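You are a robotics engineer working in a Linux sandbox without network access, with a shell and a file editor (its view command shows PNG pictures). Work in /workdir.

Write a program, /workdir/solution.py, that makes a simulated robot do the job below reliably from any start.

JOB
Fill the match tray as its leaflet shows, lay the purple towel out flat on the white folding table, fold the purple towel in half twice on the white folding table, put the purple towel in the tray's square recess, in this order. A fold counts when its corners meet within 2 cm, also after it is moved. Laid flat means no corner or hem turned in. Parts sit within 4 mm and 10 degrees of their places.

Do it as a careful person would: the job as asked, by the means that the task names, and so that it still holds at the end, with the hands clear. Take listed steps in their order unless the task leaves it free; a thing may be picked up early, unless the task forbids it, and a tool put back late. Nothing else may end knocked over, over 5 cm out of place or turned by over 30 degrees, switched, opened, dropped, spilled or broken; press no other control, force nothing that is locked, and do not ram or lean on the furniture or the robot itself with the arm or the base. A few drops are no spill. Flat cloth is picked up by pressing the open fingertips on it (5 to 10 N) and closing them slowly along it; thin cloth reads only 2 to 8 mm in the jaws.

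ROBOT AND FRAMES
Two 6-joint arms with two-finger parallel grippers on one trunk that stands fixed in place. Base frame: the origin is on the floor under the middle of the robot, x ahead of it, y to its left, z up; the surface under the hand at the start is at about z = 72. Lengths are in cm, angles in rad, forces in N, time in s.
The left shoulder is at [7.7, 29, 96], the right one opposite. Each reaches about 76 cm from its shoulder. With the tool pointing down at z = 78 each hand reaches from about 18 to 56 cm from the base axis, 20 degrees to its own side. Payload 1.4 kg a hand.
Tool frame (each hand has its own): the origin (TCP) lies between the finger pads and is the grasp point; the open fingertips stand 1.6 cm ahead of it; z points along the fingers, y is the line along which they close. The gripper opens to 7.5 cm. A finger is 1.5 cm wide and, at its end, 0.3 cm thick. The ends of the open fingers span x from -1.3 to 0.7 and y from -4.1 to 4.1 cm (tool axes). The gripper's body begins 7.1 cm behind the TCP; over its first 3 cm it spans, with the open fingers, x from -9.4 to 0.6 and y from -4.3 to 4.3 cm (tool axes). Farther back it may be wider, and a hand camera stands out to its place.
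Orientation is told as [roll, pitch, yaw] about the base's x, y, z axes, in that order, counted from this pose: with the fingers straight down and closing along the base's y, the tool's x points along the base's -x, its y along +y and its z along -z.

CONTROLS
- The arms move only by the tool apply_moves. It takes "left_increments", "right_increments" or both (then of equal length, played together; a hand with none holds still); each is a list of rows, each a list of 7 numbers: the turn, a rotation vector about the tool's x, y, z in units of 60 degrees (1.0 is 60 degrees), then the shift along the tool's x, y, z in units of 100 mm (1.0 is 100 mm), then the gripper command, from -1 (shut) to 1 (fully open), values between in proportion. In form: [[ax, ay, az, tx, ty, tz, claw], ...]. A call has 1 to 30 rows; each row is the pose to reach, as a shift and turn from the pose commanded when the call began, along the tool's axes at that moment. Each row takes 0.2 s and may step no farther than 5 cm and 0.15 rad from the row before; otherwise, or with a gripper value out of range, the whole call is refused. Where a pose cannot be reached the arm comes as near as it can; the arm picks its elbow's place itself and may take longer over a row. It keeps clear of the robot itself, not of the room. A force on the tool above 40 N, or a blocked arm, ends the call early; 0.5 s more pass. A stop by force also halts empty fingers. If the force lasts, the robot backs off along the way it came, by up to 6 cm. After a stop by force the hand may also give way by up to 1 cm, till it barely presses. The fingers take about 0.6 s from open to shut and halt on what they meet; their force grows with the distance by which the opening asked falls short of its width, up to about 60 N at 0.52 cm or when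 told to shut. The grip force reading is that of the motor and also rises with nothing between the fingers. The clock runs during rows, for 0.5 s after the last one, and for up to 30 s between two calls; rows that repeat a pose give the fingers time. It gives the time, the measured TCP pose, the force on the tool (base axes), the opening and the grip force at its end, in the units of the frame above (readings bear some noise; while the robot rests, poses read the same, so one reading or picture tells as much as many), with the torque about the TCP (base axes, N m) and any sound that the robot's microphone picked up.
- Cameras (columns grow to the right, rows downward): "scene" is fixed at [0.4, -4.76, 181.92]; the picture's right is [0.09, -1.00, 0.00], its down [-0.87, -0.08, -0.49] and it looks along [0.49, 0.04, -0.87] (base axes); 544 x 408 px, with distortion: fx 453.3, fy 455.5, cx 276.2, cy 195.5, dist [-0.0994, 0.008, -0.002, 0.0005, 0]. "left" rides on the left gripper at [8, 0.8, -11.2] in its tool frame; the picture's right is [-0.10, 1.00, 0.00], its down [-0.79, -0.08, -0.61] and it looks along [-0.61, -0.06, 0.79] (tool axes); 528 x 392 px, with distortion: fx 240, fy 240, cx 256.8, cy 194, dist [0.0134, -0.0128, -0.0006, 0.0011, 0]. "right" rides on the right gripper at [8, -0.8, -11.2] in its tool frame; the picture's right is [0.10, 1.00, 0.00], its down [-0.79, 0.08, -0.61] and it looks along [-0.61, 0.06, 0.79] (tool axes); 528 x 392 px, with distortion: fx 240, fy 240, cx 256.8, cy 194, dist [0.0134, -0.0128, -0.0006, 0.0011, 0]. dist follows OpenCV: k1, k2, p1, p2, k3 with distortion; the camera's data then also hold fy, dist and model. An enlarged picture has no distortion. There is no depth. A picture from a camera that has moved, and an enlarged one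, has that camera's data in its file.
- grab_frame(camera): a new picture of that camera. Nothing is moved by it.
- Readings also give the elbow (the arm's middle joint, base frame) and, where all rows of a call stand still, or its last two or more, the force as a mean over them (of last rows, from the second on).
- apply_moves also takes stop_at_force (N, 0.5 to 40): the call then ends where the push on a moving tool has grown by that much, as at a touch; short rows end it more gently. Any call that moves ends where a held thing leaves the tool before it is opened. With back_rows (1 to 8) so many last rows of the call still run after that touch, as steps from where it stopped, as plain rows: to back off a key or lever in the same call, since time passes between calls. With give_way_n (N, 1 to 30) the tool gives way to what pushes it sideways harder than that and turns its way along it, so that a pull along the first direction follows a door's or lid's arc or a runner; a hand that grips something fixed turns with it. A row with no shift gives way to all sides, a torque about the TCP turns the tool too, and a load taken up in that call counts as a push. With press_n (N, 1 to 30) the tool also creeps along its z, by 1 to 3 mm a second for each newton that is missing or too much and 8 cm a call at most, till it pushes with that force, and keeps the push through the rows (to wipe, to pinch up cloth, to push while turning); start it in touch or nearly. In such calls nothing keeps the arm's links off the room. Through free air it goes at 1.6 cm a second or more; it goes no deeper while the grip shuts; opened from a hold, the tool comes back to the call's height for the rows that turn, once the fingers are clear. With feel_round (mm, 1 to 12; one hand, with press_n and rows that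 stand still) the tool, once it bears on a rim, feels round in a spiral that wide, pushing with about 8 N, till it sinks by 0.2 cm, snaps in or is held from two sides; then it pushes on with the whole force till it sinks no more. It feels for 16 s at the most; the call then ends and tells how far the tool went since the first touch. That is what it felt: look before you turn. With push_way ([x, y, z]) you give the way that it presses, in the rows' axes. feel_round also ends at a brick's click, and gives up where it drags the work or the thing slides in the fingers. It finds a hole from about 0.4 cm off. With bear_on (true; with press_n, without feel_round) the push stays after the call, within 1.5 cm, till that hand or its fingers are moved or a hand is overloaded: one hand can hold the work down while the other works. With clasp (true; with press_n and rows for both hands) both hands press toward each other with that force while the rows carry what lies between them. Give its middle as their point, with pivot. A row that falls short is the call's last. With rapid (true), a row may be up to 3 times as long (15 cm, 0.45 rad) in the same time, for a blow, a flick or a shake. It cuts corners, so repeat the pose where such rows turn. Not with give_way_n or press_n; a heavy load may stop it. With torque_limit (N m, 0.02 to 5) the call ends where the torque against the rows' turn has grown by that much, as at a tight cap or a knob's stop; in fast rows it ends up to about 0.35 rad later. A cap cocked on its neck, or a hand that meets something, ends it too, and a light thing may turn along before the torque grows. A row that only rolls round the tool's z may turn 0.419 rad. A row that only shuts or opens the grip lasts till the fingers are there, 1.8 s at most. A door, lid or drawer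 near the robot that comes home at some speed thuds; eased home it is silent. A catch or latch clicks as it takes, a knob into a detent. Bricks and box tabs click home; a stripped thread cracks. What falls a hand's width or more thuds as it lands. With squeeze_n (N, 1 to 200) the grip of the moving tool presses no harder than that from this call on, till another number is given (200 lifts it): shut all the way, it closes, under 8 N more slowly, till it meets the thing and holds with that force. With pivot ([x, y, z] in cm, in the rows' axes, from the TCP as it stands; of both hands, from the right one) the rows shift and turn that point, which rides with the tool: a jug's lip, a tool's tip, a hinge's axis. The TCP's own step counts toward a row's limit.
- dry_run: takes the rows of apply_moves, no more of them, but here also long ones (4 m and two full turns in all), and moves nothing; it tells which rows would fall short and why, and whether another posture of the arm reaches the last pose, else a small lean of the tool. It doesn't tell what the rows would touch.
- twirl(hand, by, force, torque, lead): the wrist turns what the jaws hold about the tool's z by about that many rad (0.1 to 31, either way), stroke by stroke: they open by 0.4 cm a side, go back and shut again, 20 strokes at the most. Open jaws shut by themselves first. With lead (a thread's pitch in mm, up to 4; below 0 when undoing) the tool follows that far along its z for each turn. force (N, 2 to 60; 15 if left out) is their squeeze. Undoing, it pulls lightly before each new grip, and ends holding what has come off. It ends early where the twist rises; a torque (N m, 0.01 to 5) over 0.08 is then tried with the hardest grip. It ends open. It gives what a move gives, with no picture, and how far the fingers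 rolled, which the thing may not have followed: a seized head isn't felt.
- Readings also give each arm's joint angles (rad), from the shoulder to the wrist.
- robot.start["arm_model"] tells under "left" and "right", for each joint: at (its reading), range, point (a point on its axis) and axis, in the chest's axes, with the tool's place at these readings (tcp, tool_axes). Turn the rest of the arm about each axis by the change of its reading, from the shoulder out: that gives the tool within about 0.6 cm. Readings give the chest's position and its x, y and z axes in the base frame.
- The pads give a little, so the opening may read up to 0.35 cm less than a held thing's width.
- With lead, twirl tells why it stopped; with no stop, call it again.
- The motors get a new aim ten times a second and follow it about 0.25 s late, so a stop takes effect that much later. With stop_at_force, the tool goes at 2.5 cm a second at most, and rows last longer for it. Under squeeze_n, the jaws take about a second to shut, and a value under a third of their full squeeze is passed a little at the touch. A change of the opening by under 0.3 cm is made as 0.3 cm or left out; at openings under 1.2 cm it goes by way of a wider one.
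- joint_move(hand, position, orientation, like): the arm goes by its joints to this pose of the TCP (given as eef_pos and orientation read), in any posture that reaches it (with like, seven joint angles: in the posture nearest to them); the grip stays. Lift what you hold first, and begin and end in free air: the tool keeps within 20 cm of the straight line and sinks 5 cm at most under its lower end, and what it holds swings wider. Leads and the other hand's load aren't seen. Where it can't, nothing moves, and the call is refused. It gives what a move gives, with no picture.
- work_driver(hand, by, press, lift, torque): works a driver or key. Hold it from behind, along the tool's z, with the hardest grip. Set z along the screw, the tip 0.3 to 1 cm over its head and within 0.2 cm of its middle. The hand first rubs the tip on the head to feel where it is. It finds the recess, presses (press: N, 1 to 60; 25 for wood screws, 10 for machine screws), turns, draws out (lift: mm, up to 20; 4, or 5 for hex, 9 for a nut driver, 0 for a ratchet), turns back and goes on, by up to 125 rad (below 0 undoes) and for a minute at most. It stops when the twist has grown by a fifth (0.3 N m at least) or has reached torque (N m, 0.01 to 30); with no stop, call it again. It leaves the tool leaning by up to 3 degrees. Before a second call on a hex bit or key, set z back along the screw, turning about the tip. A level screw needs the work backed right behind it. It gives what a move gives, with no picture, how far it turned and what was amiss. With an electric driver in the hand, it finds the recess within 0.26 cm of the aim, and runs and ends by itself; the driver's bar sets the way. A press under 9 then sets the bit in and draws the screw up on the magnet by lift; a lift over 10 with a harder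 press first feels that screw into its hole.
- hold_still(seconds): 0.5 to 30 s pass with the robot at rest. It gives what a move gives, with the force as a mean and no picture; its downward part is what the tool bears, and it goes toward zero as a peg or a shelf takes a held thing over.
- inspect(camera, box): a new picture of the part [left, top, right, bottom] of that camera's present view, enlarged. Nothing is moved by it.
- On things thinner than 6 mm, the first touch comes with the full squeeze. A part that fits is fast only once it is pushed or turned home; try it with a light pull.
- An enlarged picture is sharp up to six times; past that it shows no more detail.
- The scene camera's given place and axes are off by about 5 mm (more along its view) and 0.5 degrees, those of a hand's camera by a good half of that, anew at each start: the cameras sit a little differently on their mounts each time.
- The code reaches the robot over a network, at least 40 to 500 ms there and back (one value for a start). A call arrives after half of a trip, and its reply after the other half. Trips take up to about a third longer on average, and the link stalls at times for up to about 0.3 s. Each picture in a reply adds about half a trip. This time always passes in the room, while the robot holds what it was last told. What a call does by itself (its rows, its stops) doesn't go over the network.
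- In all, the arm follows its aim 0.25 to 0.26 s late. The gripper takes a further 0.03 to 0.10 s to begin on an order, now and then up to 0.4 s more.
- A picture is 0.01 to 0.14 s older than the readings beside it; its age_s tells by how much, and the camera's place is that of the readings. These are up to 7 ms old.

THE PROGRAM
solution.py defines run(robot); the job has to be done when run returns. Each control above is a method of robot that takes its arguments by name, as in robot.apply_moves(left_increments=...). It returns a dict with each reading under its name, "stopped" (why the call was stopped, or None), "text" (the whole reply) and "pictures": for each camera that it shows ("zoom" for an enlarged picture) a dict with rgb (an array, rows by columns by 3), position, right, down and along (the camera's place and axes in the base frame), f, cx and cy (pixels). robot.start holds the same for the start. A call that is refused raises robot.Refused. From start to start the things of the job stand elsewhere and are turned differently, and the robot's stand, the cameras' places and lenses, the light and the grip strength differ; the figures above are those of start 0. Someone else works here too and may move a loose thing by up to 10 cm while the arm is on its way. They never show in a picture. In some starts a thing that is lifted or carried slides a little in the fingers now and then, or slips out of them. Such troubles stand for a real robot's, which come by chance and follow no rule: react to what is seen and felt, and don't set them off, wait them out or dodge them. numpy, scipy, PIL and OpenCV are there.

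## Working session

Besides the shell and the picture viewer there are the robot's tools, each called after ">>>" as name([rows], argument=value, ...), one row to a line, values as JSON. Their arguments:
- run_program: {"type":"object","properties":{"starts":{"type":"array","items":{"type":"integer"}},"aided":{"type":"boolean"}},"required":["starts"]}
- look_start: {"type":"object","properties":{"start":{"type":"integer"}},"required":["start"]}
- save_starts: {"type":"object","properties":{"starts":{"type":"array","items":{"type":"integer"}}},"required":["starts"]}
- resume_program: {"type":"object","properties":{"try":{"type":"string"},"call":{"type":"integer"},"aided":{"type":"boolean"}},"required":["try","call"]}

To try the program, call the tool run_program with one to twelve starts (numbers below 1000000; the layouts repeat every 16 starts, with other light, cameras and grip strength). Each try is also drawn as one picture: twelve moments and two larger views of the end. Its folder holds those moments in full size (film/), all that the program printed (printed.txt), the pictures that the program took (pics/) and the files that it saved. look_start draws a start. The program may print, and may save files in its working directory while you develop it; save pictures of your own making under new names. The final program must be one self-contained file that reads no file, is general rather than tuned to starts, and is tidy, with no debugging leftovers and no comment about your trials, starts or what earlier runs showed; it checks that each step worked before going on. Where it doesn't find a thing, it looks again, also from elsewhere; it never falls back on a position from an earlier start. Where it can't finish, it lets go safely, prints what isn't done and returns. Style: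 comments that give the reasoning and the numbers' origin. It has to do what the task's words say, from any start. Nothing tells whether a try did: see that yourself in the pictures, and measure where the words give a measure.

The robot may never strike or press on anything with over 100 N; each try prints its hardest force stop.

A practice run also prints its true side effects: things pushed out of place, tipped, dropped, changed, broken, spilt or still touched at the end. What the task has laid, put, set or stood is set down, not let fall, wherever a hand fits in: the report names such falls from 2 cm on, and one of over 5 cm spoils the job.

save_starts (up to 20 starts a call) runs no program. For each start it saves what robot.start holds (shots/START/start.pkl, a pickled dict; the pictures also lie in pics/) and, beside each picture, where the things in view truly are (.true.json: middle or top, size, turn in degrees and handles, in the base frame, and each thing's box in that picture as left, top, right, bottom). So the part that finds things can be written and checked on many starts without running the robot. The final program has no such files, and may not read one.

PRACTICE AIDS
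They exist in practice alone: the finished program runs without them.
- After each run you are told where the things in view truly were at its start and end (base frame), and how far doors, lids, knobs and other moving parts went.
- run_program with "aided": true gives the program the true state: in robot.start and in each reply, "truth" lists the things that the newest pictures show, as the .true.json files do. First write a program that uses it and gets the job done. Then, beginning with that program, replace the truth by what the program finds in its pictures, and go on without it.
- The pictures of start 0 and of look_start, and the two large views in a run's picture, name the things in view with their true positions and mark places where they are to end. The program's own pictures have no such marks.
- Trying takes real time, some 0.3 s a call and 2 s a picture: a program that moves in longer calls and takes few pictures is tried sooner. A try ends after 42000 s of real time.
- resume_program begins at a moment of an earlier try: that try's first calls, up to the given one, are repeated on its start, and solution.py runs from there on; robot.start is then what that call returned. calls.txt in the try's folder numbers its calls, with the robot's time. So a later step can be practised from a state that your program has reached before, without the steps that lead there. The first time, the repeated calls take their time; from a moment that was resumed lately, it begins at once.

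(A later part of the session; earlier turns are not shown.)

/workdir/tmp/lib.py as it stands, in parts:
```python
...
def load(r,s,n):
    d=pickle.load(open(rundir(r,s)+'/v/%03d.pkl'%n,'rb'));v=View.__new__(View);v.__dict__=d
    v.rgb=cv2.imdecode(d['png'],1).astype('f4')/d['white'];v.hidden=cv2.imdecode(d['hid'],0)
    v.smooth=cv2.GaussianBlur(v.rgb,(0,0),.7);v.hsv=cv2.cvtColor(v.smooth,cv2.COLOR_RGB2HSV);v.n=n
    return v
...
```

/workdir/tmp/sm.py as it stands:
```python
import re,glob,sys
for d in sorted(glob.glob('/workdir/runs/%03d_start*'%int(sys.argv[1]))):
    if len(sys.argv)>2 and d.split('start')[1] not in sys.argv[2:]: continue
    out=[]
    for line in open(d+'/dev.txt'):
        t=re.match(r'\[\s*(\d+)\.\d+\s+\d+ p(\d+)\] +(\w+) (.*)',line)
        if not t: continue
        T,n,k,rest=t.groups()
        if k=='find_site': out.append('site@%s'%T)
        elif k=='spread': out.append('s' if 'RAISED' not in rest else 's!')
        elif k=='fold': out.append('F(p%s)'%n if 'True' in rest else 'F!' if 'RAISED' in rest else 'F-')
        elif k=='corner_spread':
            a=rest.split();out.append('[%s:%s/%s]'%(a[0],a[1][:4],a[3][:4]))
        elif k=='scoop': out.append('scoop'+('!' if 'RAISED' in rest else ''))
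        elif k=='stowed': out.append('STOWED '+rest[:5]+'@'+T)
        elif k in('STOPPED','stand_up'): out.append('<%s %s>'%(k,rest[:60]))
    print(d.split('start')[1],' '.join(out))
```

```bash
cd /workdir && cat src/dev2.py tmp/hooks.py tmp/e9.py src/90_main.py; python3 tmp/sm.py 043
```

```text
# ---- development hooks (logging only)
import pickle as _pk, time as _tm, os as _os, sys as _sys, traceback as _tb
np.set_printoptions(precision=2, suppress=True, linewidth=190)
class Capped(Exception): pass
class D:
    first=None; hard=1200; real=6000; t0=_tm.time(); n=0; truth={}; rig=None; time=0; tag=''; f=None
START=int(_os.getcwd().rsplit('start',1)[-1]) if 'start' in _os.getcwd() else -1
def log(*a):
    if D.f is None: D.f=open('dev.txt','a',buffering=1)
    print('[%6.1f %4d p%d]'%(D.time,_tm.time()-D.t0,D.n),*[round(float(x),3) if isinstance(x,(float,np.floating)) else x for x in a],file=D.f)
class _Spy:
    def __init__(s,robot):
        s._r=robot; s.start=robot.start; s.Refused=robot.Refused; s._note(robot.start)
    def _note(s,r):
        D.time=r.get('time',D.time)
        for t in r.get('truth') or []: D.truth[t['name']]=t
        if r.get('stopped'): log('STOPPED',r['stopped'])
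        D.last=r
        if D.first is None: D.first=D.time;D.t0=_tm.time()
        if D.time-D.first>D.hard or _tm.time()-D.t0>D.real: D.hard=D.real=1e9;raise Capped
        return r
    def __getattr__(s,k):
        f=getattr(s._r,k)
        return lambda **kw: s._note(f(**kw))
_init=Rig.__init__
def _i(self,robot):
    _init(self,_Spy(robot)); D.rig=self
Rig.__init__=_i
_look=Rig.look
def _l(self,arm=None,*a,**k):
    v=_look(self,arm,*a,**k)
    _os.makedirs('v',exist_ok=True)
    white=arm.white if arm else self.white
    d={k:x for k,x in v.__dict__.items() if k not in('rgb','hsv','smooth','hidden')}
    d.update(png=cv2.imencode('.png',np.round(v.rgb*white).astype('u1'))[1],hid=cv2.imencode('.png',v.hidden)[1],white=white,cam=arm.side if arm else 'scene',
             tag=D.tag or _sys._getframe(1).f_code.co_name,truth=dict(D.truth),time=D.time,
             arms={s:dict(read=x.read,offset=x.offset,shift=x.shift,eye=x.eye,eye_axes=x.eye_axes,gap=x.gap,opening=x.opening,force=x.force) for s,x in self.arms.items()})
    _pk.dump(d,open('v/%03d.pkl'%D.n,'wb')); v.number=D.n; D.n+=1
    return v
Rig.look=_l
NAMES={'white ball':'white match ball','red ball':'red match ball','yellow ball':'yellow match ball','blue chalk':'blue match chalk','green chalk':'green match chalk','timer':'sand shot timer','pick':'capped tip pick','shaper':'round tip shaper'}
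def spy(owner,name,fmt=None):
    f=owner[name] if isinstance(owner,dict) else getattr(owner,name)
    def g(*a,**k):
        try: r=f(*a,**k)
        except Exception as e:
            log(name,'RAISED',repr(e)); raise
        try: log(name,*(fmt(r,*a,**k) if fmt else [r]))
        except IndexError: pass
        except Exception as e: log(name,"fmt error",repr(e))
        return r
    if isinstance(owner,dict): owner[name]=g
    else: setattr(owner,name,g)
G=globals()
spy(Tray,'fit',lambda r,s,v,*a:['q',r[1],'dc',r[0].c-v.c,'dR',rotvec(r[0].R@v.R.T)/DEG])
spy(G,'fingertips',lambda r,rig,arm:[arm.side,r and (r[2]-r[0].project(r[1])).ravel()/r[0].scale(r[1][0])])
spy(G,'adjust',lambda r,rig,*a:['tray',r.centre,r.yaw/DEG,*[(a.offset/DEG,a.shift,a.eye) for a in rig.arms.values()]])
def _terr(part,c):
    t=D.truth.get(NAMES[part.name]); return None if t is None or c is None else np.array(c)-t['centre']
spy(G,'plan',lambda r,t,p:[p.name,'cost',r[0],r[1].side,'take yaw/tilt',heading(-r[2][:,0])/DEG,math.asin(r[2][2,0]*-1)/DEG,'seat' if r[4] is None else r[4],'put',heading(-r[3][:,0])/DEG,math.asin(r[3][2,0]*-1)/DEG])
spy(G,'close_look',lambda r,t,a,p:[r,p.centre,'vs truth',_terr(p,p.centre)])
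spy(G,'take_part',lambda r,t,a,p,R:[r and r[0],'gap',a.gap])
spy(G,'sight_seat',lambda r,t,a,p,h:['foot off',p.centre-p.height/2*p.axes[:,2]-r[0],'true',_trueoff(p)-p.height/2*(p.axes[:,2]-UP)-1.4*UP,'lean',p.axes[:2,2]/DEG])
spy(G,'seat_in_pocket',lambda r,t,a,p,h,*k:[r,'foot z',(a.pose[0]+a.pose[1]@h[0])[2]-p.height/2-TRAY_TOP,'F',a.force])
_move=Rig.move
def _m(self,paths,*a,**k):
    r=_move(self,paths,*a,**k);f=_sys._getframe(1)
    if f.f_code.co_name=='push':
        L=f.f_back.f_locals;log('      push',np.array([L['low'],L['aside'],UP])@(L['where']()-L['mouth']),'F',np.array([L['low'],L['aside'],UP])@L['arm'].force)
    return r
Rig.move=_m
spy(G,'check_seated',lambda r,t,a,p:[r,'true off',_trueoff(p),D.truth.get(NAMES[p.name],{}).get('tilt')])
spy(Table,'search',lambda r,t,w:[[(p.name,round(p.likeness,2),None if p.centre is None else round(norm(_terr(p,p.centre)[:2]),1) if _terr(p,p.centre) is not None else '?') for p in w]])
def _trueoff(p):
    T=D.truth.get('wooden match tray');t=D.truth.get(NAMES[p.name])
    return None if not(T and t) else np.array(t['centre'])-p.seat(Tray(*T['centre'][:2],(T['yaw']+90)*DEG))
_play=Rig.play
def _p(self,tracks,touching,options):
    r=_play(self,tracks,touching,options)
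    if r: log('PLAY STOP',r,[(a.side,a.pose[0],t[-1][0]) for a,t in tracks.items()])
    return r
Rig.play=_p
_pfit=Part.fit
def _pf(self,view,c,ax,*a):
    r=_pfit(self,view,c,ax,*a)
    if _sys._getframe(1).f_code.co_name not in('pale_sightings','<genexpr>'): log('   pfit',self.name,'q',r[2],'d',r[0]-c)
    return r
Part.fit=_pf

def tw(): return D.truth.get('purple towel',{})
def own(): return np.array(tw().get('own_corners',np.zeros((4,3))),float)
def tilt_of(R): return round(hand_yaw(R)/DEG),round(math.asin(-R[2,0])/DEG)
def spread4():
    o=own();return 'maxH %.2f max3 %.2f'%(max(norm((a-b)[:2]) for a in o for b in o),max(norm(a-b) for a in o for b in o))
def corners_line(): return ['open',tw().get('lies_open',0),'top',tw().get('top_z'),own().tolist(),spread4()]
_oblong=Outline.oblong
def _ob(r):
    c=_oblong(r);f=c is not None and Figure(c);o=own()
    log('   outline area %.0f seen %.2f miss %.2f wavy %.2f'%(r.area,r.seen.mean(),getattr(r,'missing',9),getattr(r,'wavy',9)),f and (np.array(f.depths),np.array(f.widths)),
        'err',f and np.array([np.linalg.norm((o-k)[:,:2],axis=1).min() for k in c]))
    return c
Outline.oblong=_ob
spy(Towel,'see',lambda r,s:['folds',s.folds,bool(r[0]),[round(h[0],2) for h in sorted(r[1],reverse=True)[:4]],'\n      TRUE',*corners_line()])
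spy(Towel,'find_site',lambda r,s:[r.middle,heading(r.ahead)/DEG])
spy(Towel,'plan_spread',lambda r,s,h:[[(len(g.sides),g.point[:2]) for g in h],r and ['cost',round(float(r[0]),1),'way',r[5][0].round(1),[(a.side,tilt_of(r[1][a]),tilt_of(r[2][a])) for a in r[1]]]])
spy(Grasp,'found_by',lambda r,s,rig,arm:[arm.side,s.point,r and r.point-s.point,'to true',r and (lambda d:d[np.linalg.norm(d[:,:2],axis=1).argmin()])(own()-r.point)])
spy(G,'pinch',lambda r,rig,g,ax:[[(a.side,tilt_of(ax[a]),'gap',round(a.gap,2),'tip',tip_of(a),'bite',r[a]) for a in r]])
spy(G,'follow',lambda r,rig,curve,rows,start=0,end=1.:[rows,[(a.side[0],tip_of(a),'off',tip_of(a)-s[0],round(a.gap,2)) for a,s in curve(end).items()]])
spy(Towel,'fold');spy(Towel,'put_down');spy(Towel,'spread');spy(G,'review')
spy(Towel,'stowed',lambda r,s:[r,'END',s.table.tray.local(own()).round(1).tolist(),spread4(),'top',tw().get('top_z'),'\n     CORNERS',*corners_line()])
_move2=Rig.move
def _m2(self,paths,*a,**k):
    r=_move2(self,paths,*a,**k);f=_sys._getframe(1)
    if f.f_code.co_name in('pinch','release'):
        for arm in paths:
            g=f.f_locals['grasps'][arm];R=f.f_locals['axes'][arm];p,Q,_=arm.pose
            fi=g.finger(R,arm.gap);fo=fi*[1,-1,1];i,o=p+Q@fi-g.point,p+Q@fo-g.point
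            log('      ',f.f_code.co_name,arm.side[0],'inner %.2f z %.2f outer %.2f z %.2f gap %.2f'%(i@g.inward,i[2],o@g.inward,o[2],arm.gap),'F',arm.force)
    return r
Rig.move=_m2
_follow=follow
def follow(rig,curve,rows,start=0.,end=1.):
    _follow(rig,curve,rows,start,end)
    who=_sys._getframe(1).f_code.co_name
    if SHOTS and (who=='stow' or who=='fold' and rows==7 or who=='spread' and rows in(18,) or who=='unfold' and rows==4):
        D.tag=who+' %d'%rows
        arms=list(curve(0))
        if who!='spread': [rig.look(a,[tip_of(a)],8) for a in arms]
        if who!='fold' and rows>10: rig.look(None,[tip_of(a)-8*UP for a in arms],20)
        D.tag='';log('   own',own().tolist(),spread4())
SHOTS=True
def packet():
    """corner offsets in the packet's frame (x toward the fold-1 crease, y away from the fold-2 crease), top to bottom"""
    o=own();m=o.mean(0);d=unit((np.array(tw()['centre'])-m)*[1,1,0]);A=rot([0,0,heading(d)+math.pi/4])
    p=(o[np.argsort(-o[:,2])]-[0,0,72.3])@A
    return 'PACKET '+' '.join('[%.1f %.1f %.1f]'%tuple(q-p[-1]*[1,1,0]) for q in p)+' '+spread4()
spy(G,'transfer',lambda r,t,s,e,route,*a,**k:[bool(r),getattr(route,'args',[''])[0]] if _sys._getframe(2).f_code.co_name!='plan_spread' else [][0])
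spy(Towel,'plan_stow',lambda r,s,a,f:[tilt_of(r[2]),tilt_of(r[3]),'end',s.table.tray.local(r[1].point)])
spy(G,'scoop',lambda r,rig,a,g,R:['gap',round(a.gap,2),'tip',tip_of(a),'F',a.force])
spy(G,'approach',lambda r,rig,stops:[][0])
def closeups(self,tag,hand=True):
    """pictures for developing the corner check"""
    rig,table=self.rig,self.table
    rig.park(*self.hands,clear=square_about(self.middle,16))
    o=own();spots=[o[o[:,1].argmax()]]+([o[o[:,1].argmin()]] if self.folds==1 else [])
    for p in spots: D.tag=tag+' scene';rig.look(None,[p],5)
    if hand:
        D.tag=tag+' hand';arm=rig.arms['left' if tag!='stowed' else 'right']
        pose=table.lookout(arm,at(o.mean(0),TABLE),28)
        if pose:
            rig.go(arm,*pose,OPEN)
            for p in spots: rig.look(arm,[p],5)
    D.tag='';log('closeups',tag,'CORNERS',*corners_line())
_stowed=Towel.stowed
def _s(self):
    r=_stowed(self)
    if CLOSE: closeups(self,'stowed')
    return r
Towel.stowed=_s
CLOSE=True

CLOSE=False
_cs=corner_spread
def corner_spread(view,corner,diagonal,layers):
    r=_cs(view,corner,diagonal,layers);o=own();o=o[np.argsort(np.linalg.norm((o-corner)[:,:2],axis=1))[:layers]]
    log('   corner_spread',layers,r,'true',cdist(o[:,:2],o[:,:2]).max());return r
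spy(Towel,'corners_meet')
spy(G,'plan_standing',lambda r,t,p:[p.name,p.centre,p.axes[:,2],r and (r[0].side,r[1][0],tilt_of(r[1][1]),r[2][0],tilt_of(r[2][1]))])
spy(G,'stand_up',lambda r,t,p,*a:[D.truth.get(NAMES[p.name])])
CAP=1000
_see9=Towel.see
def _s9(self):
    if D.time>CAP and self.folds is None or D.time>CAP+100: raise Trouble('dev cap')
    return _see9(self)
Towel.see=_s9
_fetch9=fetch
def fetch(table,part):
    if D.time>CAP-300: raise Trouble('dev cap')
    return _fetch9(table,part)
_run=run
def run(robot):
    try: _run(robot)
    except Exception as e:
        log(_tb.format_exc()); print('error',repr(e))
    D.rig.look();log('FINAL CORNERS',*corners_line());print(spread4())


# ------------------------------------------------------------------------------------------------------ the job

STEPS = ('fill the tray', 'lay the towel flat', 'fold it in half', 'fold it in half again', 'put it in the recess')


def review(table):
    """Looks into the tray once more. A part that no picture shows in its seat counts as not seated again."""
    unseen = table.parts
    views = itertools.chain(*(table.views_of(table.tray.point(u, 0), 30, 16) for u in (10, 15)))
    while unseen and (view := next(views, None)):
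        unseen = [part for part in unseen if not check_seated(table, view, part)]
    for part in unseen:
        part.centre, part.likeness = None, 0.0
    return not unseen


def run(robot):
    rig, towel, undone = Rig(robot), None, STEPS
    try:
        table = Table(rig, calibrate(rig))
        fill_tray(table)
        undone, towel = STEPS[1:], Towel(table)
        towel.work()
        undone, towel = STEPS[:1], None
        if not review(table):
            fill_tray(table)
        print('The job is done.')
    except (Trouble, robot.Refused) as trouble:
        if towel and towel.folds is not None:
            undone = undone[towel.folds + 1:]
        print(f'Stopped, because {trouble}. Not done: {", ".join(undone)}.')
    rig.park(*rig.arms.values())
128 site@429 s s s s s F(p108) [2:1.58/1.17] [2:2.04/1.80] s s s s s s
129 site@298 s s F(p71) [2:0.43/0.42] [2:1.03/0.86] F(p78) [4:1.17/1.90] scoop [4:1.50/2.25] STOWED True @507
131 site@410 <STOPPED stopped in row 17 (right hand): the held thing left the tool> s! s s s s F(p94) [2:1.24/0.92] [2:0.77/0.53] F(p101) [4:1.07/1.58] scoop [4:1.86/2.00] STOWED False@825 s s s s
132 site@438 s s F(p80) [2:1.16/0.80] [2:1.29/1.07] F(p87) [4:1.13/1.45] <STOPPED stopped in row 8 (right hand): the force on the tool passed > scoop! [4:1.29/1.45] scoop [4:1.39/1.60] STOWED True @711
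133 site@336 s s s F(p80) [2:1.07/0.72] [2:1.83/1.64] F(p87) [4:2.43/2.0] s s s s s! s s s s
135 site@315 s! s s s F(p87) [2:0.85/0.36] [2:1.3/0.98] F(p94) [4:0.96/1.11] scoop [4:1.47/1.6] STOWED True @643
136 site@288 s s s F(p80) [2:None/1.25] [2:1.65/1.25] [2:None/1.17] [2:1.55/1.17] F(p90) [4:None/1.30] [4:1.03/1.30] scoop [4:None/1.60] [4:1.32/1.60] STOWED True @629
137 site@356 s s! s s s F(p99) [2:None/0.5] [2:0.68/0.5] [2:None/1.0] [2:1.10/1.0] F(p108) [4:None/2.34] [4:2.81/2.34] s s s s s
138 site@369 s s F(p75) [2:None/1.47] [2:1.85/1.47] s s s s s s s F(p126) [2:None/0.76] [2:1.16/0.76] [2:None/1.00] [2:0.95/1.00] F(p135) [4:None/1.62] [4:2.44/1.62] s
139 site@331 s s s s F(p85) [2:0.91/0.72] [2:1.27/1.08] F(p92) [4:1.06/1.08] scoop [4:1.99/1.83] STOWED False@665 s s s s s s F(p143) [2:1.16/0.98] [2:0.72/0.53] F(p150) [4:2.24/1.56] s
140 site@310 s s F(p73) [2:None/0.1] [2:0.35/0.1] [2:None/0.5] [2:0.85/0.5] F(p83) [4:None/1.3] [4:1.47/1.3] scoop [4:None/1.72] [4:1.84/1.72] STOWED True @615
143 site@355 s s <STOPPED stopped in row 3 (right hand): the held thing left the tool;> s! s! s! s s s s! s s
```

```bash
cd /workdir && cat tmp/lib.py tmp/sh.py tmp/pl.py tmp/fo.py; python3 tmp/pl.py 043 | head -150
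```

```text
import glob,pickle,json,time,sys
for f in sorted(glob.glob('/workdir/src/[1-8]0_*.py')): exec(compile(open(f).read(),f,'exec'))
np.set_printoptions(precision=2,suppress=True,linewidth=190)
def truth(s): return {t['name']:t for t in json.load(open(f'/workdir/shots/{s}/pics/000_scene.true.json'))['things']}
class Fake:
    def __init__(s,start): s.start=start
def rig_of(s): return Rig(Fake(pickle.load(open(f'/workdir/shots/{s}/start.pkl','rb'))))
def u8(v): return np.clip(v.rgb[:,:,::-1]*220,0,255).astype('u1').copy()
def sheet(ims,n,w=None,out='/workdir/tmp/a.png'):
    w=w or min(544,1632//n);h=w*3//4
    ims=[cv2.resize(i,(w,h),interpolation=cv2.INTER_AREA) for i in ims]
    while len(ims)%n: ims.append(ims[0]*0)
    cv2.imwrite(out,np.vstack([np.hstack(ims[i:i+n]) for i in range(0,len(ims),n)]))
NAMES={'white ball':'white match ball','red ball':'red match ball','yellow ball':'yellow match ball','blue chalk':'blue match chalk','green chalk':'green match chalk','timer':'sand shot timer','pick':'capped tip pick','shaper':'round tip shaper'}
def rundir(r,s): return '/workdir/runs/%03d_start%d'%(r,s)
def load(r,s,n):
    d=pickle.load(open(rundir(r,s)+'/v/%03d.pkl'%n,'rb'));v=View.__new__(View);v.__dict__=d
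    v.rgb=cv2.imdecode(d['png'],1).astype('f4')/d['white'];v.hidden=cv2.imdecode(d['hid'],0)
    v.smooth=cv2.GaussianBlur(v.rgb,(0,0),.7);v.hsv=cv2.cvtColor(v.smooth,cv2.COLOR_RGB2HSV);v.n=n
    return v
def views(r,s): return (load(r,s,n) for n in range(len(glob.glob(rundir(r,s)+'/v/*.pkl'))))
def show(v,hid=False,label=None):
    im=u8(v)
    if hid: cv2.drawContours(im,cv2.findContours(v.hidden,cv2.RETR_LIST,cv2.CHAIN_APPROX_SIMPLE)[0],-1,(255,255,0),1)
    cv2.putText(im,label or f'{v.n} {v.tag}',(4,22),0,.8,(0,255,255),2);return im
def dots(im,px,col=(0,255,0),r=1):
    for p in np.reshape(px,(-1,2)):
        if np.isfinite(p).all() and abs(p).max()<5000: cv2.circle(im,(int(round(p[0])),int(round(p[1]))),r,col,-1)
    return im
exec(open('/workdir/tmp/lib.py').read())
r,s,nc=map(int,sys.argv[1:4]);ns=list(map(int,sys.argv[4:]))
vs=[load(r,s,n) for n in ns] if ns else list(views(r,s))
sheet([show(v) for v in vs],nc)
# pl.py RUN: every spread plan with its turn, cost and outcome
import re,sys,glob,numpy as np
array=np.array
rows=[]
for f in sorted(glob.glob(f'/workdir/runs/{sys.argv[1]}_start*/dev.txt')):
    s=f.split('start')[1].split('/')[0];cur=None;op=0
    for l in open(f):
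        if 'TRUE open' in l or 'FINAL CORNERS' in l:
            op=float(l.split('open')[1].split()[0])
            if cur: rows.append(cur+[op]);cur=None
        m=re.search(r'p(\d+)\] plan_spread (\[.*?\)\)\]) (\[.cost.*)',l)
        if m:
            g=eval(m[2]);p=eval(m[3])
            d=g[0][1]-g[-1][1];side=np.degrees(np.arctan2(d[0],-d[1]))
            cur=[s+'/'+m[1],len(g),[k for k,_ in g],round(side),p[1],int(p[3]),[(a[0],b,c) for a,b,c in p[4]],op,'ok']
        if 'spread RAISED' in l and cur: cur[-1]='X'
for r in sorted(rows,key=lambda r:(r[1],abs(r[3])>45 and abs(r[3])<135,r[3])):
    if r[1]==2: print(*r[:1],*r[2:6],str(r[6]).replace(' ','').replace("'",''),*r[7:])
print([(r[0],r[7],r[8],r[9]) for r in rows if r[1]==1])
# fo.py RUN starts: corner offsets after each fold / stow, in the towel's axes (ahead,left), relative to the bottom near-right corner
import sys,re,numpy as np
np.set_printoptions(precision=1,suppress=True,linewidth=200,floatmode='fixed',sign=' ')
for s in sys.argv[2:]:
    L=open(f'/workdir/runs/{sys.argv[1]}_start{s}/dev.txt').read().split('\n');last=None;n=0;pend=False
    for i,l in enumerate(L):
        if '] fold True' in l: pend=True;n+=1
        if 'TRUE open' in l or 'CORNERS' in l:
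            o=np.array(eval(re.search(r'(\[\[.*\]\])',l)[1]));op=float(l.split('open')[1].split()[0])
            if op>0.93:
                m=o.mean(0);e=[o[1]-o[0],o[2]-o[1]];a=max([k*x for x in e for k in(1,-1)],key=lambda x:x[0]);a=a/np.linalg.norm(a);lf=np.cross([0,0,1],a);A=np.array([a,lf,[0,0,1]])
                idx={(i,j):int((o@(i*a+j*lf)).argmax()) for i in(1,-1) for j in(1,-1)};order=[idx[-1,-1],idx[1,-1],idx[1,1],idx[-1,1]];n=0;o0=o
            elif pend or 'CORNERS' in l:
                p=(o[order]-[0,0,72.3])@A.T
                if n==1: print(s,'fold1 R',p[1]-p[0],'L',p[2]-p[3],'moved',((o-o0)[order]@A.T)[[0,3],:2].ravel())
                else: print(s,'  fold2' if pend else '  later',*(q-p[0]*[1,1,0] for q in p),'max %.2f'%max(np.hypot(*(x-y)[:2]) for x in p for y in p))
            pend=False
128/85 [2, 2] -164 2.0 -1 [(l,(51,-7),(52,-15)),(r,(-210,18),(82,31))] 0.77 ok 0.69
133/69 [2, 2] -159 1.5 -1 [(l,(57,2),(60,-15)),(r,(-212,18),(-260,25))] 0.77 ok 1.0
136/69 [2, 2] -157 1.9 -1 [(l,(60,10),(60,-15)),(r,(-204,18),(-260,25))] 0.76 ok 1.0
143/76 [2, 2] -155 2.2 -1 [(l,(87,-7),(90,-15)),(r,(8,2),(-30,2))] 0.75 X 0.32
137/129 [2, 2] -138 3.2 -1 [(l,(-263,10),(37,10)),(r,(-258,31),(52,18))] 0.4 ok 0.96
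132/69 [2, 2] -26 1.0 1 [(l,(-117,10),(-98,10)),(r,(64,31),(82,31))] 0.63 ok 0.99
140/62 [2, 2] -26 0.3 1 [(l,(-116,18),(-90,18)),(r,(-30,18),(45,36))] 0.52 ok 0.99
137/68 [2, 2] -24 0.7 1 [(l,(-115,10),(-98,18)),(r,(-14,25),(37,25))] 0.53 X 0.53
135/69 [2, 2] -22 0.8 1 [(l,(-114,18),(-90,18)),(r,(68,25),(90,25))] 0.62 ok 0.74
138/64 [2, 2] -17 1.2 1 [(l,(-107,18),(-98,18)),(r,(73,31),(82,31))] 0.67 ok 1.0
139/110 [2, 2] -15 3.1 1 [(l,(-106,25),(-98,25)),(r,(66,31),(62,41))] 0.5 ok 0.47
128/117 [2, 2] -13 0.7 1 [(l,(-108,18),(-98,18)),(r,(36,25),(37,25))] 0.51 ok 0.51
138/103 [2, 1] -13 2.6 1 [(l,(-101,31),(-98,31)),(r,(79,36),(82,36))] 0.48 ok 0.46
128/138 [2, 2] -12 1.1 1 [(l,(-95,25),(-98,25)),(r,(64,25),(82,25))] 0.48 ok 0.51
128/128 [2, 2] -11 1.6 1 [(l,(-98,10),(-98,10)),(r,(75,36),(82,36))] 0.5 ok 0.51
139/115 [2, 2] -10 1.6 1 [(l,(-99,10),(-98,10)),(r,(34,36),(37,36))] 0.47 ok 0.52
138/79 [2, 2] -9 1.2 1 [(l,(-99,18),(-98,18)),(r,(80,31),(82,31))] 0.52 ok 0.51
137/135 [2, 2] -7 1.6 1 [(l,(-95,18),(-98,18)),(r,(83,31),(82,36))] 0.96 ok 0.99
128/112 [2, 2] -6 1.2 1 [(l,(-95,25),(-98,25)),(r,(82,25),(82,25))] 0.5 ok 0.51
139/127 [2, 2] -6 2.5 1 [(l,(-82,18),(-98,18)),(r,(77,31),(72,41))] 0.49 ok 0.54
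137/88 [2, 2] -1 1.6 1 [(l,(-96,25),(-98,25)),(r,(37,31),(37,31))] 0.68 ok 1.0
135/76 [2, 2] 4 1.1 1 [(l,(-88,25),(-90,25)),(r,(47,25),(45,25))] 0.74 ok 1.0
129/60 [2, 2] 6 1.9 1 [(l,(-82,18),(-90,18)),(r,(-268,36),(90,36))] 0.77 ok 1.0
133/135 [2, 2] 136 1.2 -1 [(l,(-7,10),(50,2)),(r,(79,10),(90,18))] 0.42 ok 0.85
136/64 [2, 1] 152 1.1 1 [(l,(-117,25),(-90,25)),(r,(63,25),(90,25))] 0.52 ok 0.76
128/92 [2, 1] 153 1.6 1 [(l,(-115,25),(-98,25)),(r,(65,31),(82,31))] 0.69 ok 0.8
133/64 [2, 1] 153 1.2 1 [(l,(-117,18),(-90,18)),(r,(63,31),(90,31))] 0.52 ok 0.77
139/64 [2, 1] 153 2.7 1 [(l,(-115,10),(-98,10)),(r,(65,36),(72,41))] 0.6 ok 0.73
128/80 [2, 1] 154 1.2 1 [(l,(-116,18),(-98,18)),(r,(64,31),(82,31))] 0.52 ok 0.77
143/69 [2, 1] 158 1.2 1 [(l,(-112,18),(-90,18)),(r,(68,31),(90,31))] 0.53 ok 0.75
138/90 [2, 2] 165 0.3 -1 [(l,(39,2),(37,2)),(r,(78,18),(82,18))] 0.5 ok 0.48
128/123 [2, 2] 169 1.6 -1 [(l,(-104,25),(-98,25)),(r,(83,31),(82,31))] 0.51 ok 0.5
128/133 [2, 2] 169 1.6 -1 [(l,(-103,25),(-98,25)),(r,(82,31),(82,31))] 0.51 ok 0.48
139/74 [2, 2] 170 1.2 -1 [(l,(-96,18),(-98,18)),(r,(88,25),(82,25))] 0.9 ok 1.0
138/96 [2, 2] 171 0.5 -1 [(l,(-99,10),(-98,10)),(r,(80,25),(82,25))] 0.48 ok 0.48
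138/108 [2, 2] 171 0.3 -1 [(l,(-107,18),(-98,18)),(r,(82,18),(82,18))] 0.46 ok 0.53
138/84 [2, 2] 172 1.6 -1 [(l,(-102,25),(-98,25)),(r,(87,31),(82,31))] 0.51 ok 0.5
139/120 [2, 2] 172 1.4 -1 [(l,(-100,10),(-98,10)),(r,(-253,25),(-253,25))] 0.52 ok 0.49
128/97 [2, 1] 173 2.1 -1 [(l,(-98,31),(-98,31)),(r,(82,31),(82,31))] 0.8 ok 0.98
143/118 [2, 2] 175 0.2 -1 [(l,(-99,10),(-90,10)),(r,(83,18),(-225,18))] 0.49 ok 0.57
131/83 [2, 2] 178 1.5 -1 [(l,(-89,18),(-88,25)),(r,(-268,25),(72,25))] 0.97 ok 1.0
139/69 [2, 1] 179 5.4 1 [(l,(47,10),(42,18)),(r,(57,41),(52,41))] 0.73 ok 0.9
139/132 [2, 2] 180 1.8 -1 [(l,(-92,10),(-98,10)),(r,(-258,25),(-263,25))] 0.54 ok 1.0
131/71 [2, 2] -130 4.8 -1 [(l,(-62,25),(-98,18)),(r,(15,36),(-48,10))] 0.57 ok 0.65
143/105 [2, 2] -108 0.7 -1 [(l,(9,10),(-90,10)),(r,(37,18),(-45,2))] 0.33 ok 0.49
131/66 [2, 2] -93 8.4 1 [(l,(-69,36),(-23,25)),(r,(23,41),(72,41))] 0.63 ok 0.57
143/83 [2, 2] -70 3.7 1 [(l,(-5,10),(70,2)),(r,(31,41),(90,41))] 0.32 X 0.32
143/87 [2, 2] -70 2.9 1 [(l,(-15,10),(50,10)),(r,(31,31),(90,36))] 0.32 X 0.32
143/112 [2, 2] -59 3.1 1 [(l,(-128,25),(-80,25)),(r,(-66,10),(65,25))] 0.49 X 0.49
131/76 [2, 2] -51 3.4 1 [(l,(49,-15),(82,-7)),(r,(22,25),(72,41))] 0.65 ok 0.97
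137/81 [2, 2] -46 3.3 1 [(l,(-117,2),(-78,2)),(r,(36,41),(82,41))] 0.39 ok 0.68
138/115 [2, 2] 46 3.1 1 [(l,(-18,18),(-98,18)),(r,(-254,41),(62,36))] 0.53 ok 1.0
143/124 [2, 2] 55 0.9 1 [(l,(9,10),(-90,10)),(r,(68,25),(45,31))] 0.57 ok 0.97
131/62 [2, 2] 131 4.6 -1 [(l,(0,18),(32,10)),(r,(58,41),(-243,41))] 0.39 X 0.63
135/59 [2, 1] 132 5.6 -1 [(l,(-97,36),(-60,36)),(r,(43,41),(90,41))] 0.43 X 0.43
[('128/76', 0.36, 'ok', 0.52), ('129/56', 0.35, 'ok', 0.77), ('131/115', 0.27, 'ok', 0.32), ('131/121', 0.32, 'ok', 0.38), ('131/127', 0.38, 'ok', 0.33), ('131/133', 0.33, 'ok', 0.31), ('132/65', 0.41, 'ok', 0.63), ('133/58', 0.36, 'ok', 0.52), ('133/90', 0.27, 'ok', 0.27), ('133/94', 0.27, 'ok', 0.31), ('133/100', 0.31, 'ok', 0.31), ('133/106', 0.31, 'ok', 0.32), ('133/112', 0.32, 'X', 0.32), ('133/117', 0.32, 'ok', 0.39), ('133/123', 0.39, 'ok', 0.38), ('133/129', 0.38, 'ok', 0.42), ('135/65', 0.43, 'ok', 0.62), ('136/58', 0.36, 'ok', 0.52), ('137/62', 0.36, 'ok', 0.53), ('137/75', 0.53, 'ok', 0.39), ('137/112', 0.28, 'ok', 0.28), ('137/118', 0.28, 'ok', 0.28), ('137/123', 0.28, 'ok', 0.4), ('138/60', 0.39, 'ok', 0.67), ('138/139', 0.27, 'ok', 0.27), ('139/58', 0.41, 'ok', 0.6), ('139/106', 0.27, 'ok', 0.5), ('139/153', 0.27, 'ok', 0.27), ('140/56', 0.36, 'ok', 0.52), ('143/63', 0.36, 'ok', 0.53), ('143/93', 0.32, 'ok', 0.3), ('143/99', 0.3, 'ok', 0.33)]
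```

```bash
cd /workdir && grep -l "def unfold" -r src_bak* tmp/*.py runs/*/solution.py 2>/dev/null | head; grep -h "unfold" runs/*/dev.txt | head -20; ls runs | tail -100 | tr '\n' ' '; ls runs/043_start128
```

```text
tmp/p14a.py
tmp/p14b.py
runs/026_start112/solution.py
runs/026_start113/solution.py
runs/026_start115/solution.py
runs/026_start116/solution.py
runs/026_start117/solution.py
runs/026_start118/solution.py
runs/026_start119/solution.py
runs/026_start121/solution.py
[ 664.4 3143 p93] unfold True
[ 569.6 2513 p87] unfold True
[ 718.2 3371 p98] unfold True
[ 626.2 2977 p96] unfold True
[ 618.5 2755 p86] unfold True
[ 786.4 3715 p109] unfold True
[ 660.0 2945 p89] unfold True
010_start7 010_start9 011_start0 011_start1 011_start11 011_start20 011_start21 011_start28 011_start3 011_start5 011_start6 011_start7 011_start8 011_start9 012_start4 013_start0 013_start1 013_start10 013_start11 013_start12 013_start13 013_start14 013_start15 013_start3 013_start4 013_start6 013_start8 014_start12 014_start4 015_start0 015_start1 015_start10 015_start11 015_start13 015_start20 015_start21 015_start3 015_start6 015_start7 015_start8 015_start9 016_start10 017_start10 018_start10 019_start10 020_start10 021_start10 022_start10 023_start10 024_start101 024_start103 024_start104 024_start105 024_start106 024_start107 024_start108 024_start110 024_start111 024_start96 024_start97 024_start99 025_start10 026_start112 026_start113 026_start115 026_start116 026_start117 026_start118 026_start119 026_start121 026_start123 026_start124 026_start125 026_start126 028_start126 029_start126 030_start126 031_start126 032_start126 033_start126 034_start126 035_start126 036_start126 037_start126 038_start126 039_start126 041_start101 042_start101 043_start128 043_start129 043_start131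 043_start132 043_start133 043_start135 043_start136 043_start137 043_start138 043_start139 043_start140 043_start143 calls.txt
dev.txt
film
film.png
pics
printed.txt
solution.py
v
```

```bash
cd /workdir && awk '/def unfold/,/return True/' runs/026_start112/solution.py; for f in $(grep -l "unfold True" runs/*/dev.txt); do echo $f; grep -E "unfold True|TRUE open" $f | grep -B1 -A1 "unfold True" | cut -c1-60; done
```

```text
    def unfold(self, figure):
        """Takes the last fold back. A hand that is rolled as for half of a stack's layers catches only the upper half."""
        if self.folds == 1:
            starts, ends = ({arm: figure.hem(i, j) for arm, j in self.hands.items()} for i in (-1, 1))
        else:
            starts, ends = ({self.rig.arms['left']: figure.side(j, 2)} for j in (1, -1))
        # The upper rim may lie inside the one that shows, hence the deeper bite. Half a centimetre more pulls the crease out.
        lift = (RISE[2 ** self.folds] - RISE[2 ** (self.folds - 1)]) * UP
        starts = {arm: start.shifted(lift, 0.6) for arm, start in starts.items()}
        ends = {arm: end.shifted((TOWEL / 2 + 0.5) * end.sides[0], 0.6) for arm, end in ends.items()}
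        plan = transfer(self.table, starts, ends, self.arch, 30, 30, mirrored=True)
        if not plan:
            return False
        _, first, last = plan
        pinch(self.rig, starts, first)
        curve = self.arch({arm: (tip_of(arm), arm.pose[1]) for arm in starts},
                          {arm: end.held(last[arm]) for arm, end in ends.items()})
        follow(self.rig, curve, 4, 0.0, 0.1)
        follow(self.rig, curve, 22, 0.1)
        release(self.rig, ends, last)
        self.folds -= 1
        return True
runs/026_start115/dev.txt
      TRUE open 0.51 top 74.5 [[27.3, 13.8, 72.3], [27.6, 14
[ 664.4 3143 p93] unfold True
      TRUE open 0.52 top 73.9 [[52.7, 10.2, 73.0], [53.9, 10
runs/026_start117/dev.txt
      TRUE open 0.52 top 73.9 [[27.7, 21.0, 72.5], [28.8, -4
[ 569.6 2513 p87] unfold True
      TRUE open 0.52 top 73.9 [[53.1, 21.3, 73.1], [55.1, -2
runs/026_start119/dev.txt
      TRUE open 0.51 top 73.9 [[28.2, 22.1, 72.8], [27.0, -3
[ 718.2 3371 p98] unfold True
      TRUE open 0.54 top 74.5 [[53.2, 19.7, 73.0], [48.7, -4
runs/026_start121/dev.txt
      TRUE open 0.52 top 74.3 [[27.1, 5.8, 72.3], [27.8, 6.5
[ 626.2 2977 p96] unfold True
      TRUE open 0.52 top 74.0 [[52.5, 2.9, 73.2], [53.9, 3.1
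runs/026_start123/dev.txt
      TRUE open 0.51 top 74.0 [[26.9, 11.4, 72.4], [26.0, 12
[ 618.5 2755 p86] unfold True
      TRUE open 0.56 top 74.5 [[48.1, 9.0, 73.1], [52.5, 7.9
--
      TRUE open 0.51 top 73.9 [[26.8, 11.1, 72.4], [25.6, 12
[ 786.4 3715 p109] unfold True
      TRUE open 0.57 top 74.4 [[47.2, 9.4, 73.1], [52.3, 8.4
runs/026_start125/dev.txt
      TRUE open 0.52 top 73.8 [[26.3, 3.5, 73.3], [31.0, 27.
[ 660.0 2945 p89] unfold True
      TRUE open 0.53 top 74.1 [[53.1, -1.3, 72.8], [57.6, 23
```

```bash
cd /workdir; python3 tmp/sh.py 43 138 3 76 77 78 136 137 138; cp tmp/a.png tmp/b.png; python3 - <<'E'
exec(open('/workdir/tmp/lib.py').read())
for s,ns in (129,range(78,92)),(139,range(149,154)),(133,range(86,91)),(137,range(107,113)):
    for n in ns:
        try: v=load(43,s,n);print(s,n,v.cam,v.tag)
        except Exception as e: pass
E
```

```text
129 78 scene see
129 79 scene see
129 80 scene corners_meet
129 81 right update_tray
129 82 right found_by
129 83 right stow 8
129 84 right stow 30
129 85 scene stow 30
129 86 right stow 14
129 87 scene stow 14
129 88 right views_of
129 89 scene corners_meet
129 90 right views_of
129 91 scene run
139 149 left fold 7
139 150 scene see
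139 151 scene see
139 152 scene corners_meet
139 153 left found_by
133 86 left fold 7
133 87 scene see
133 88 scene see
133 89 scene corners_meet
133 90 right found_by
137 107 left fold 7
137 108 scene see
137 109 scene see
137 110 scene corners_meet
137 111 left views_of
137 112 left found_by
```

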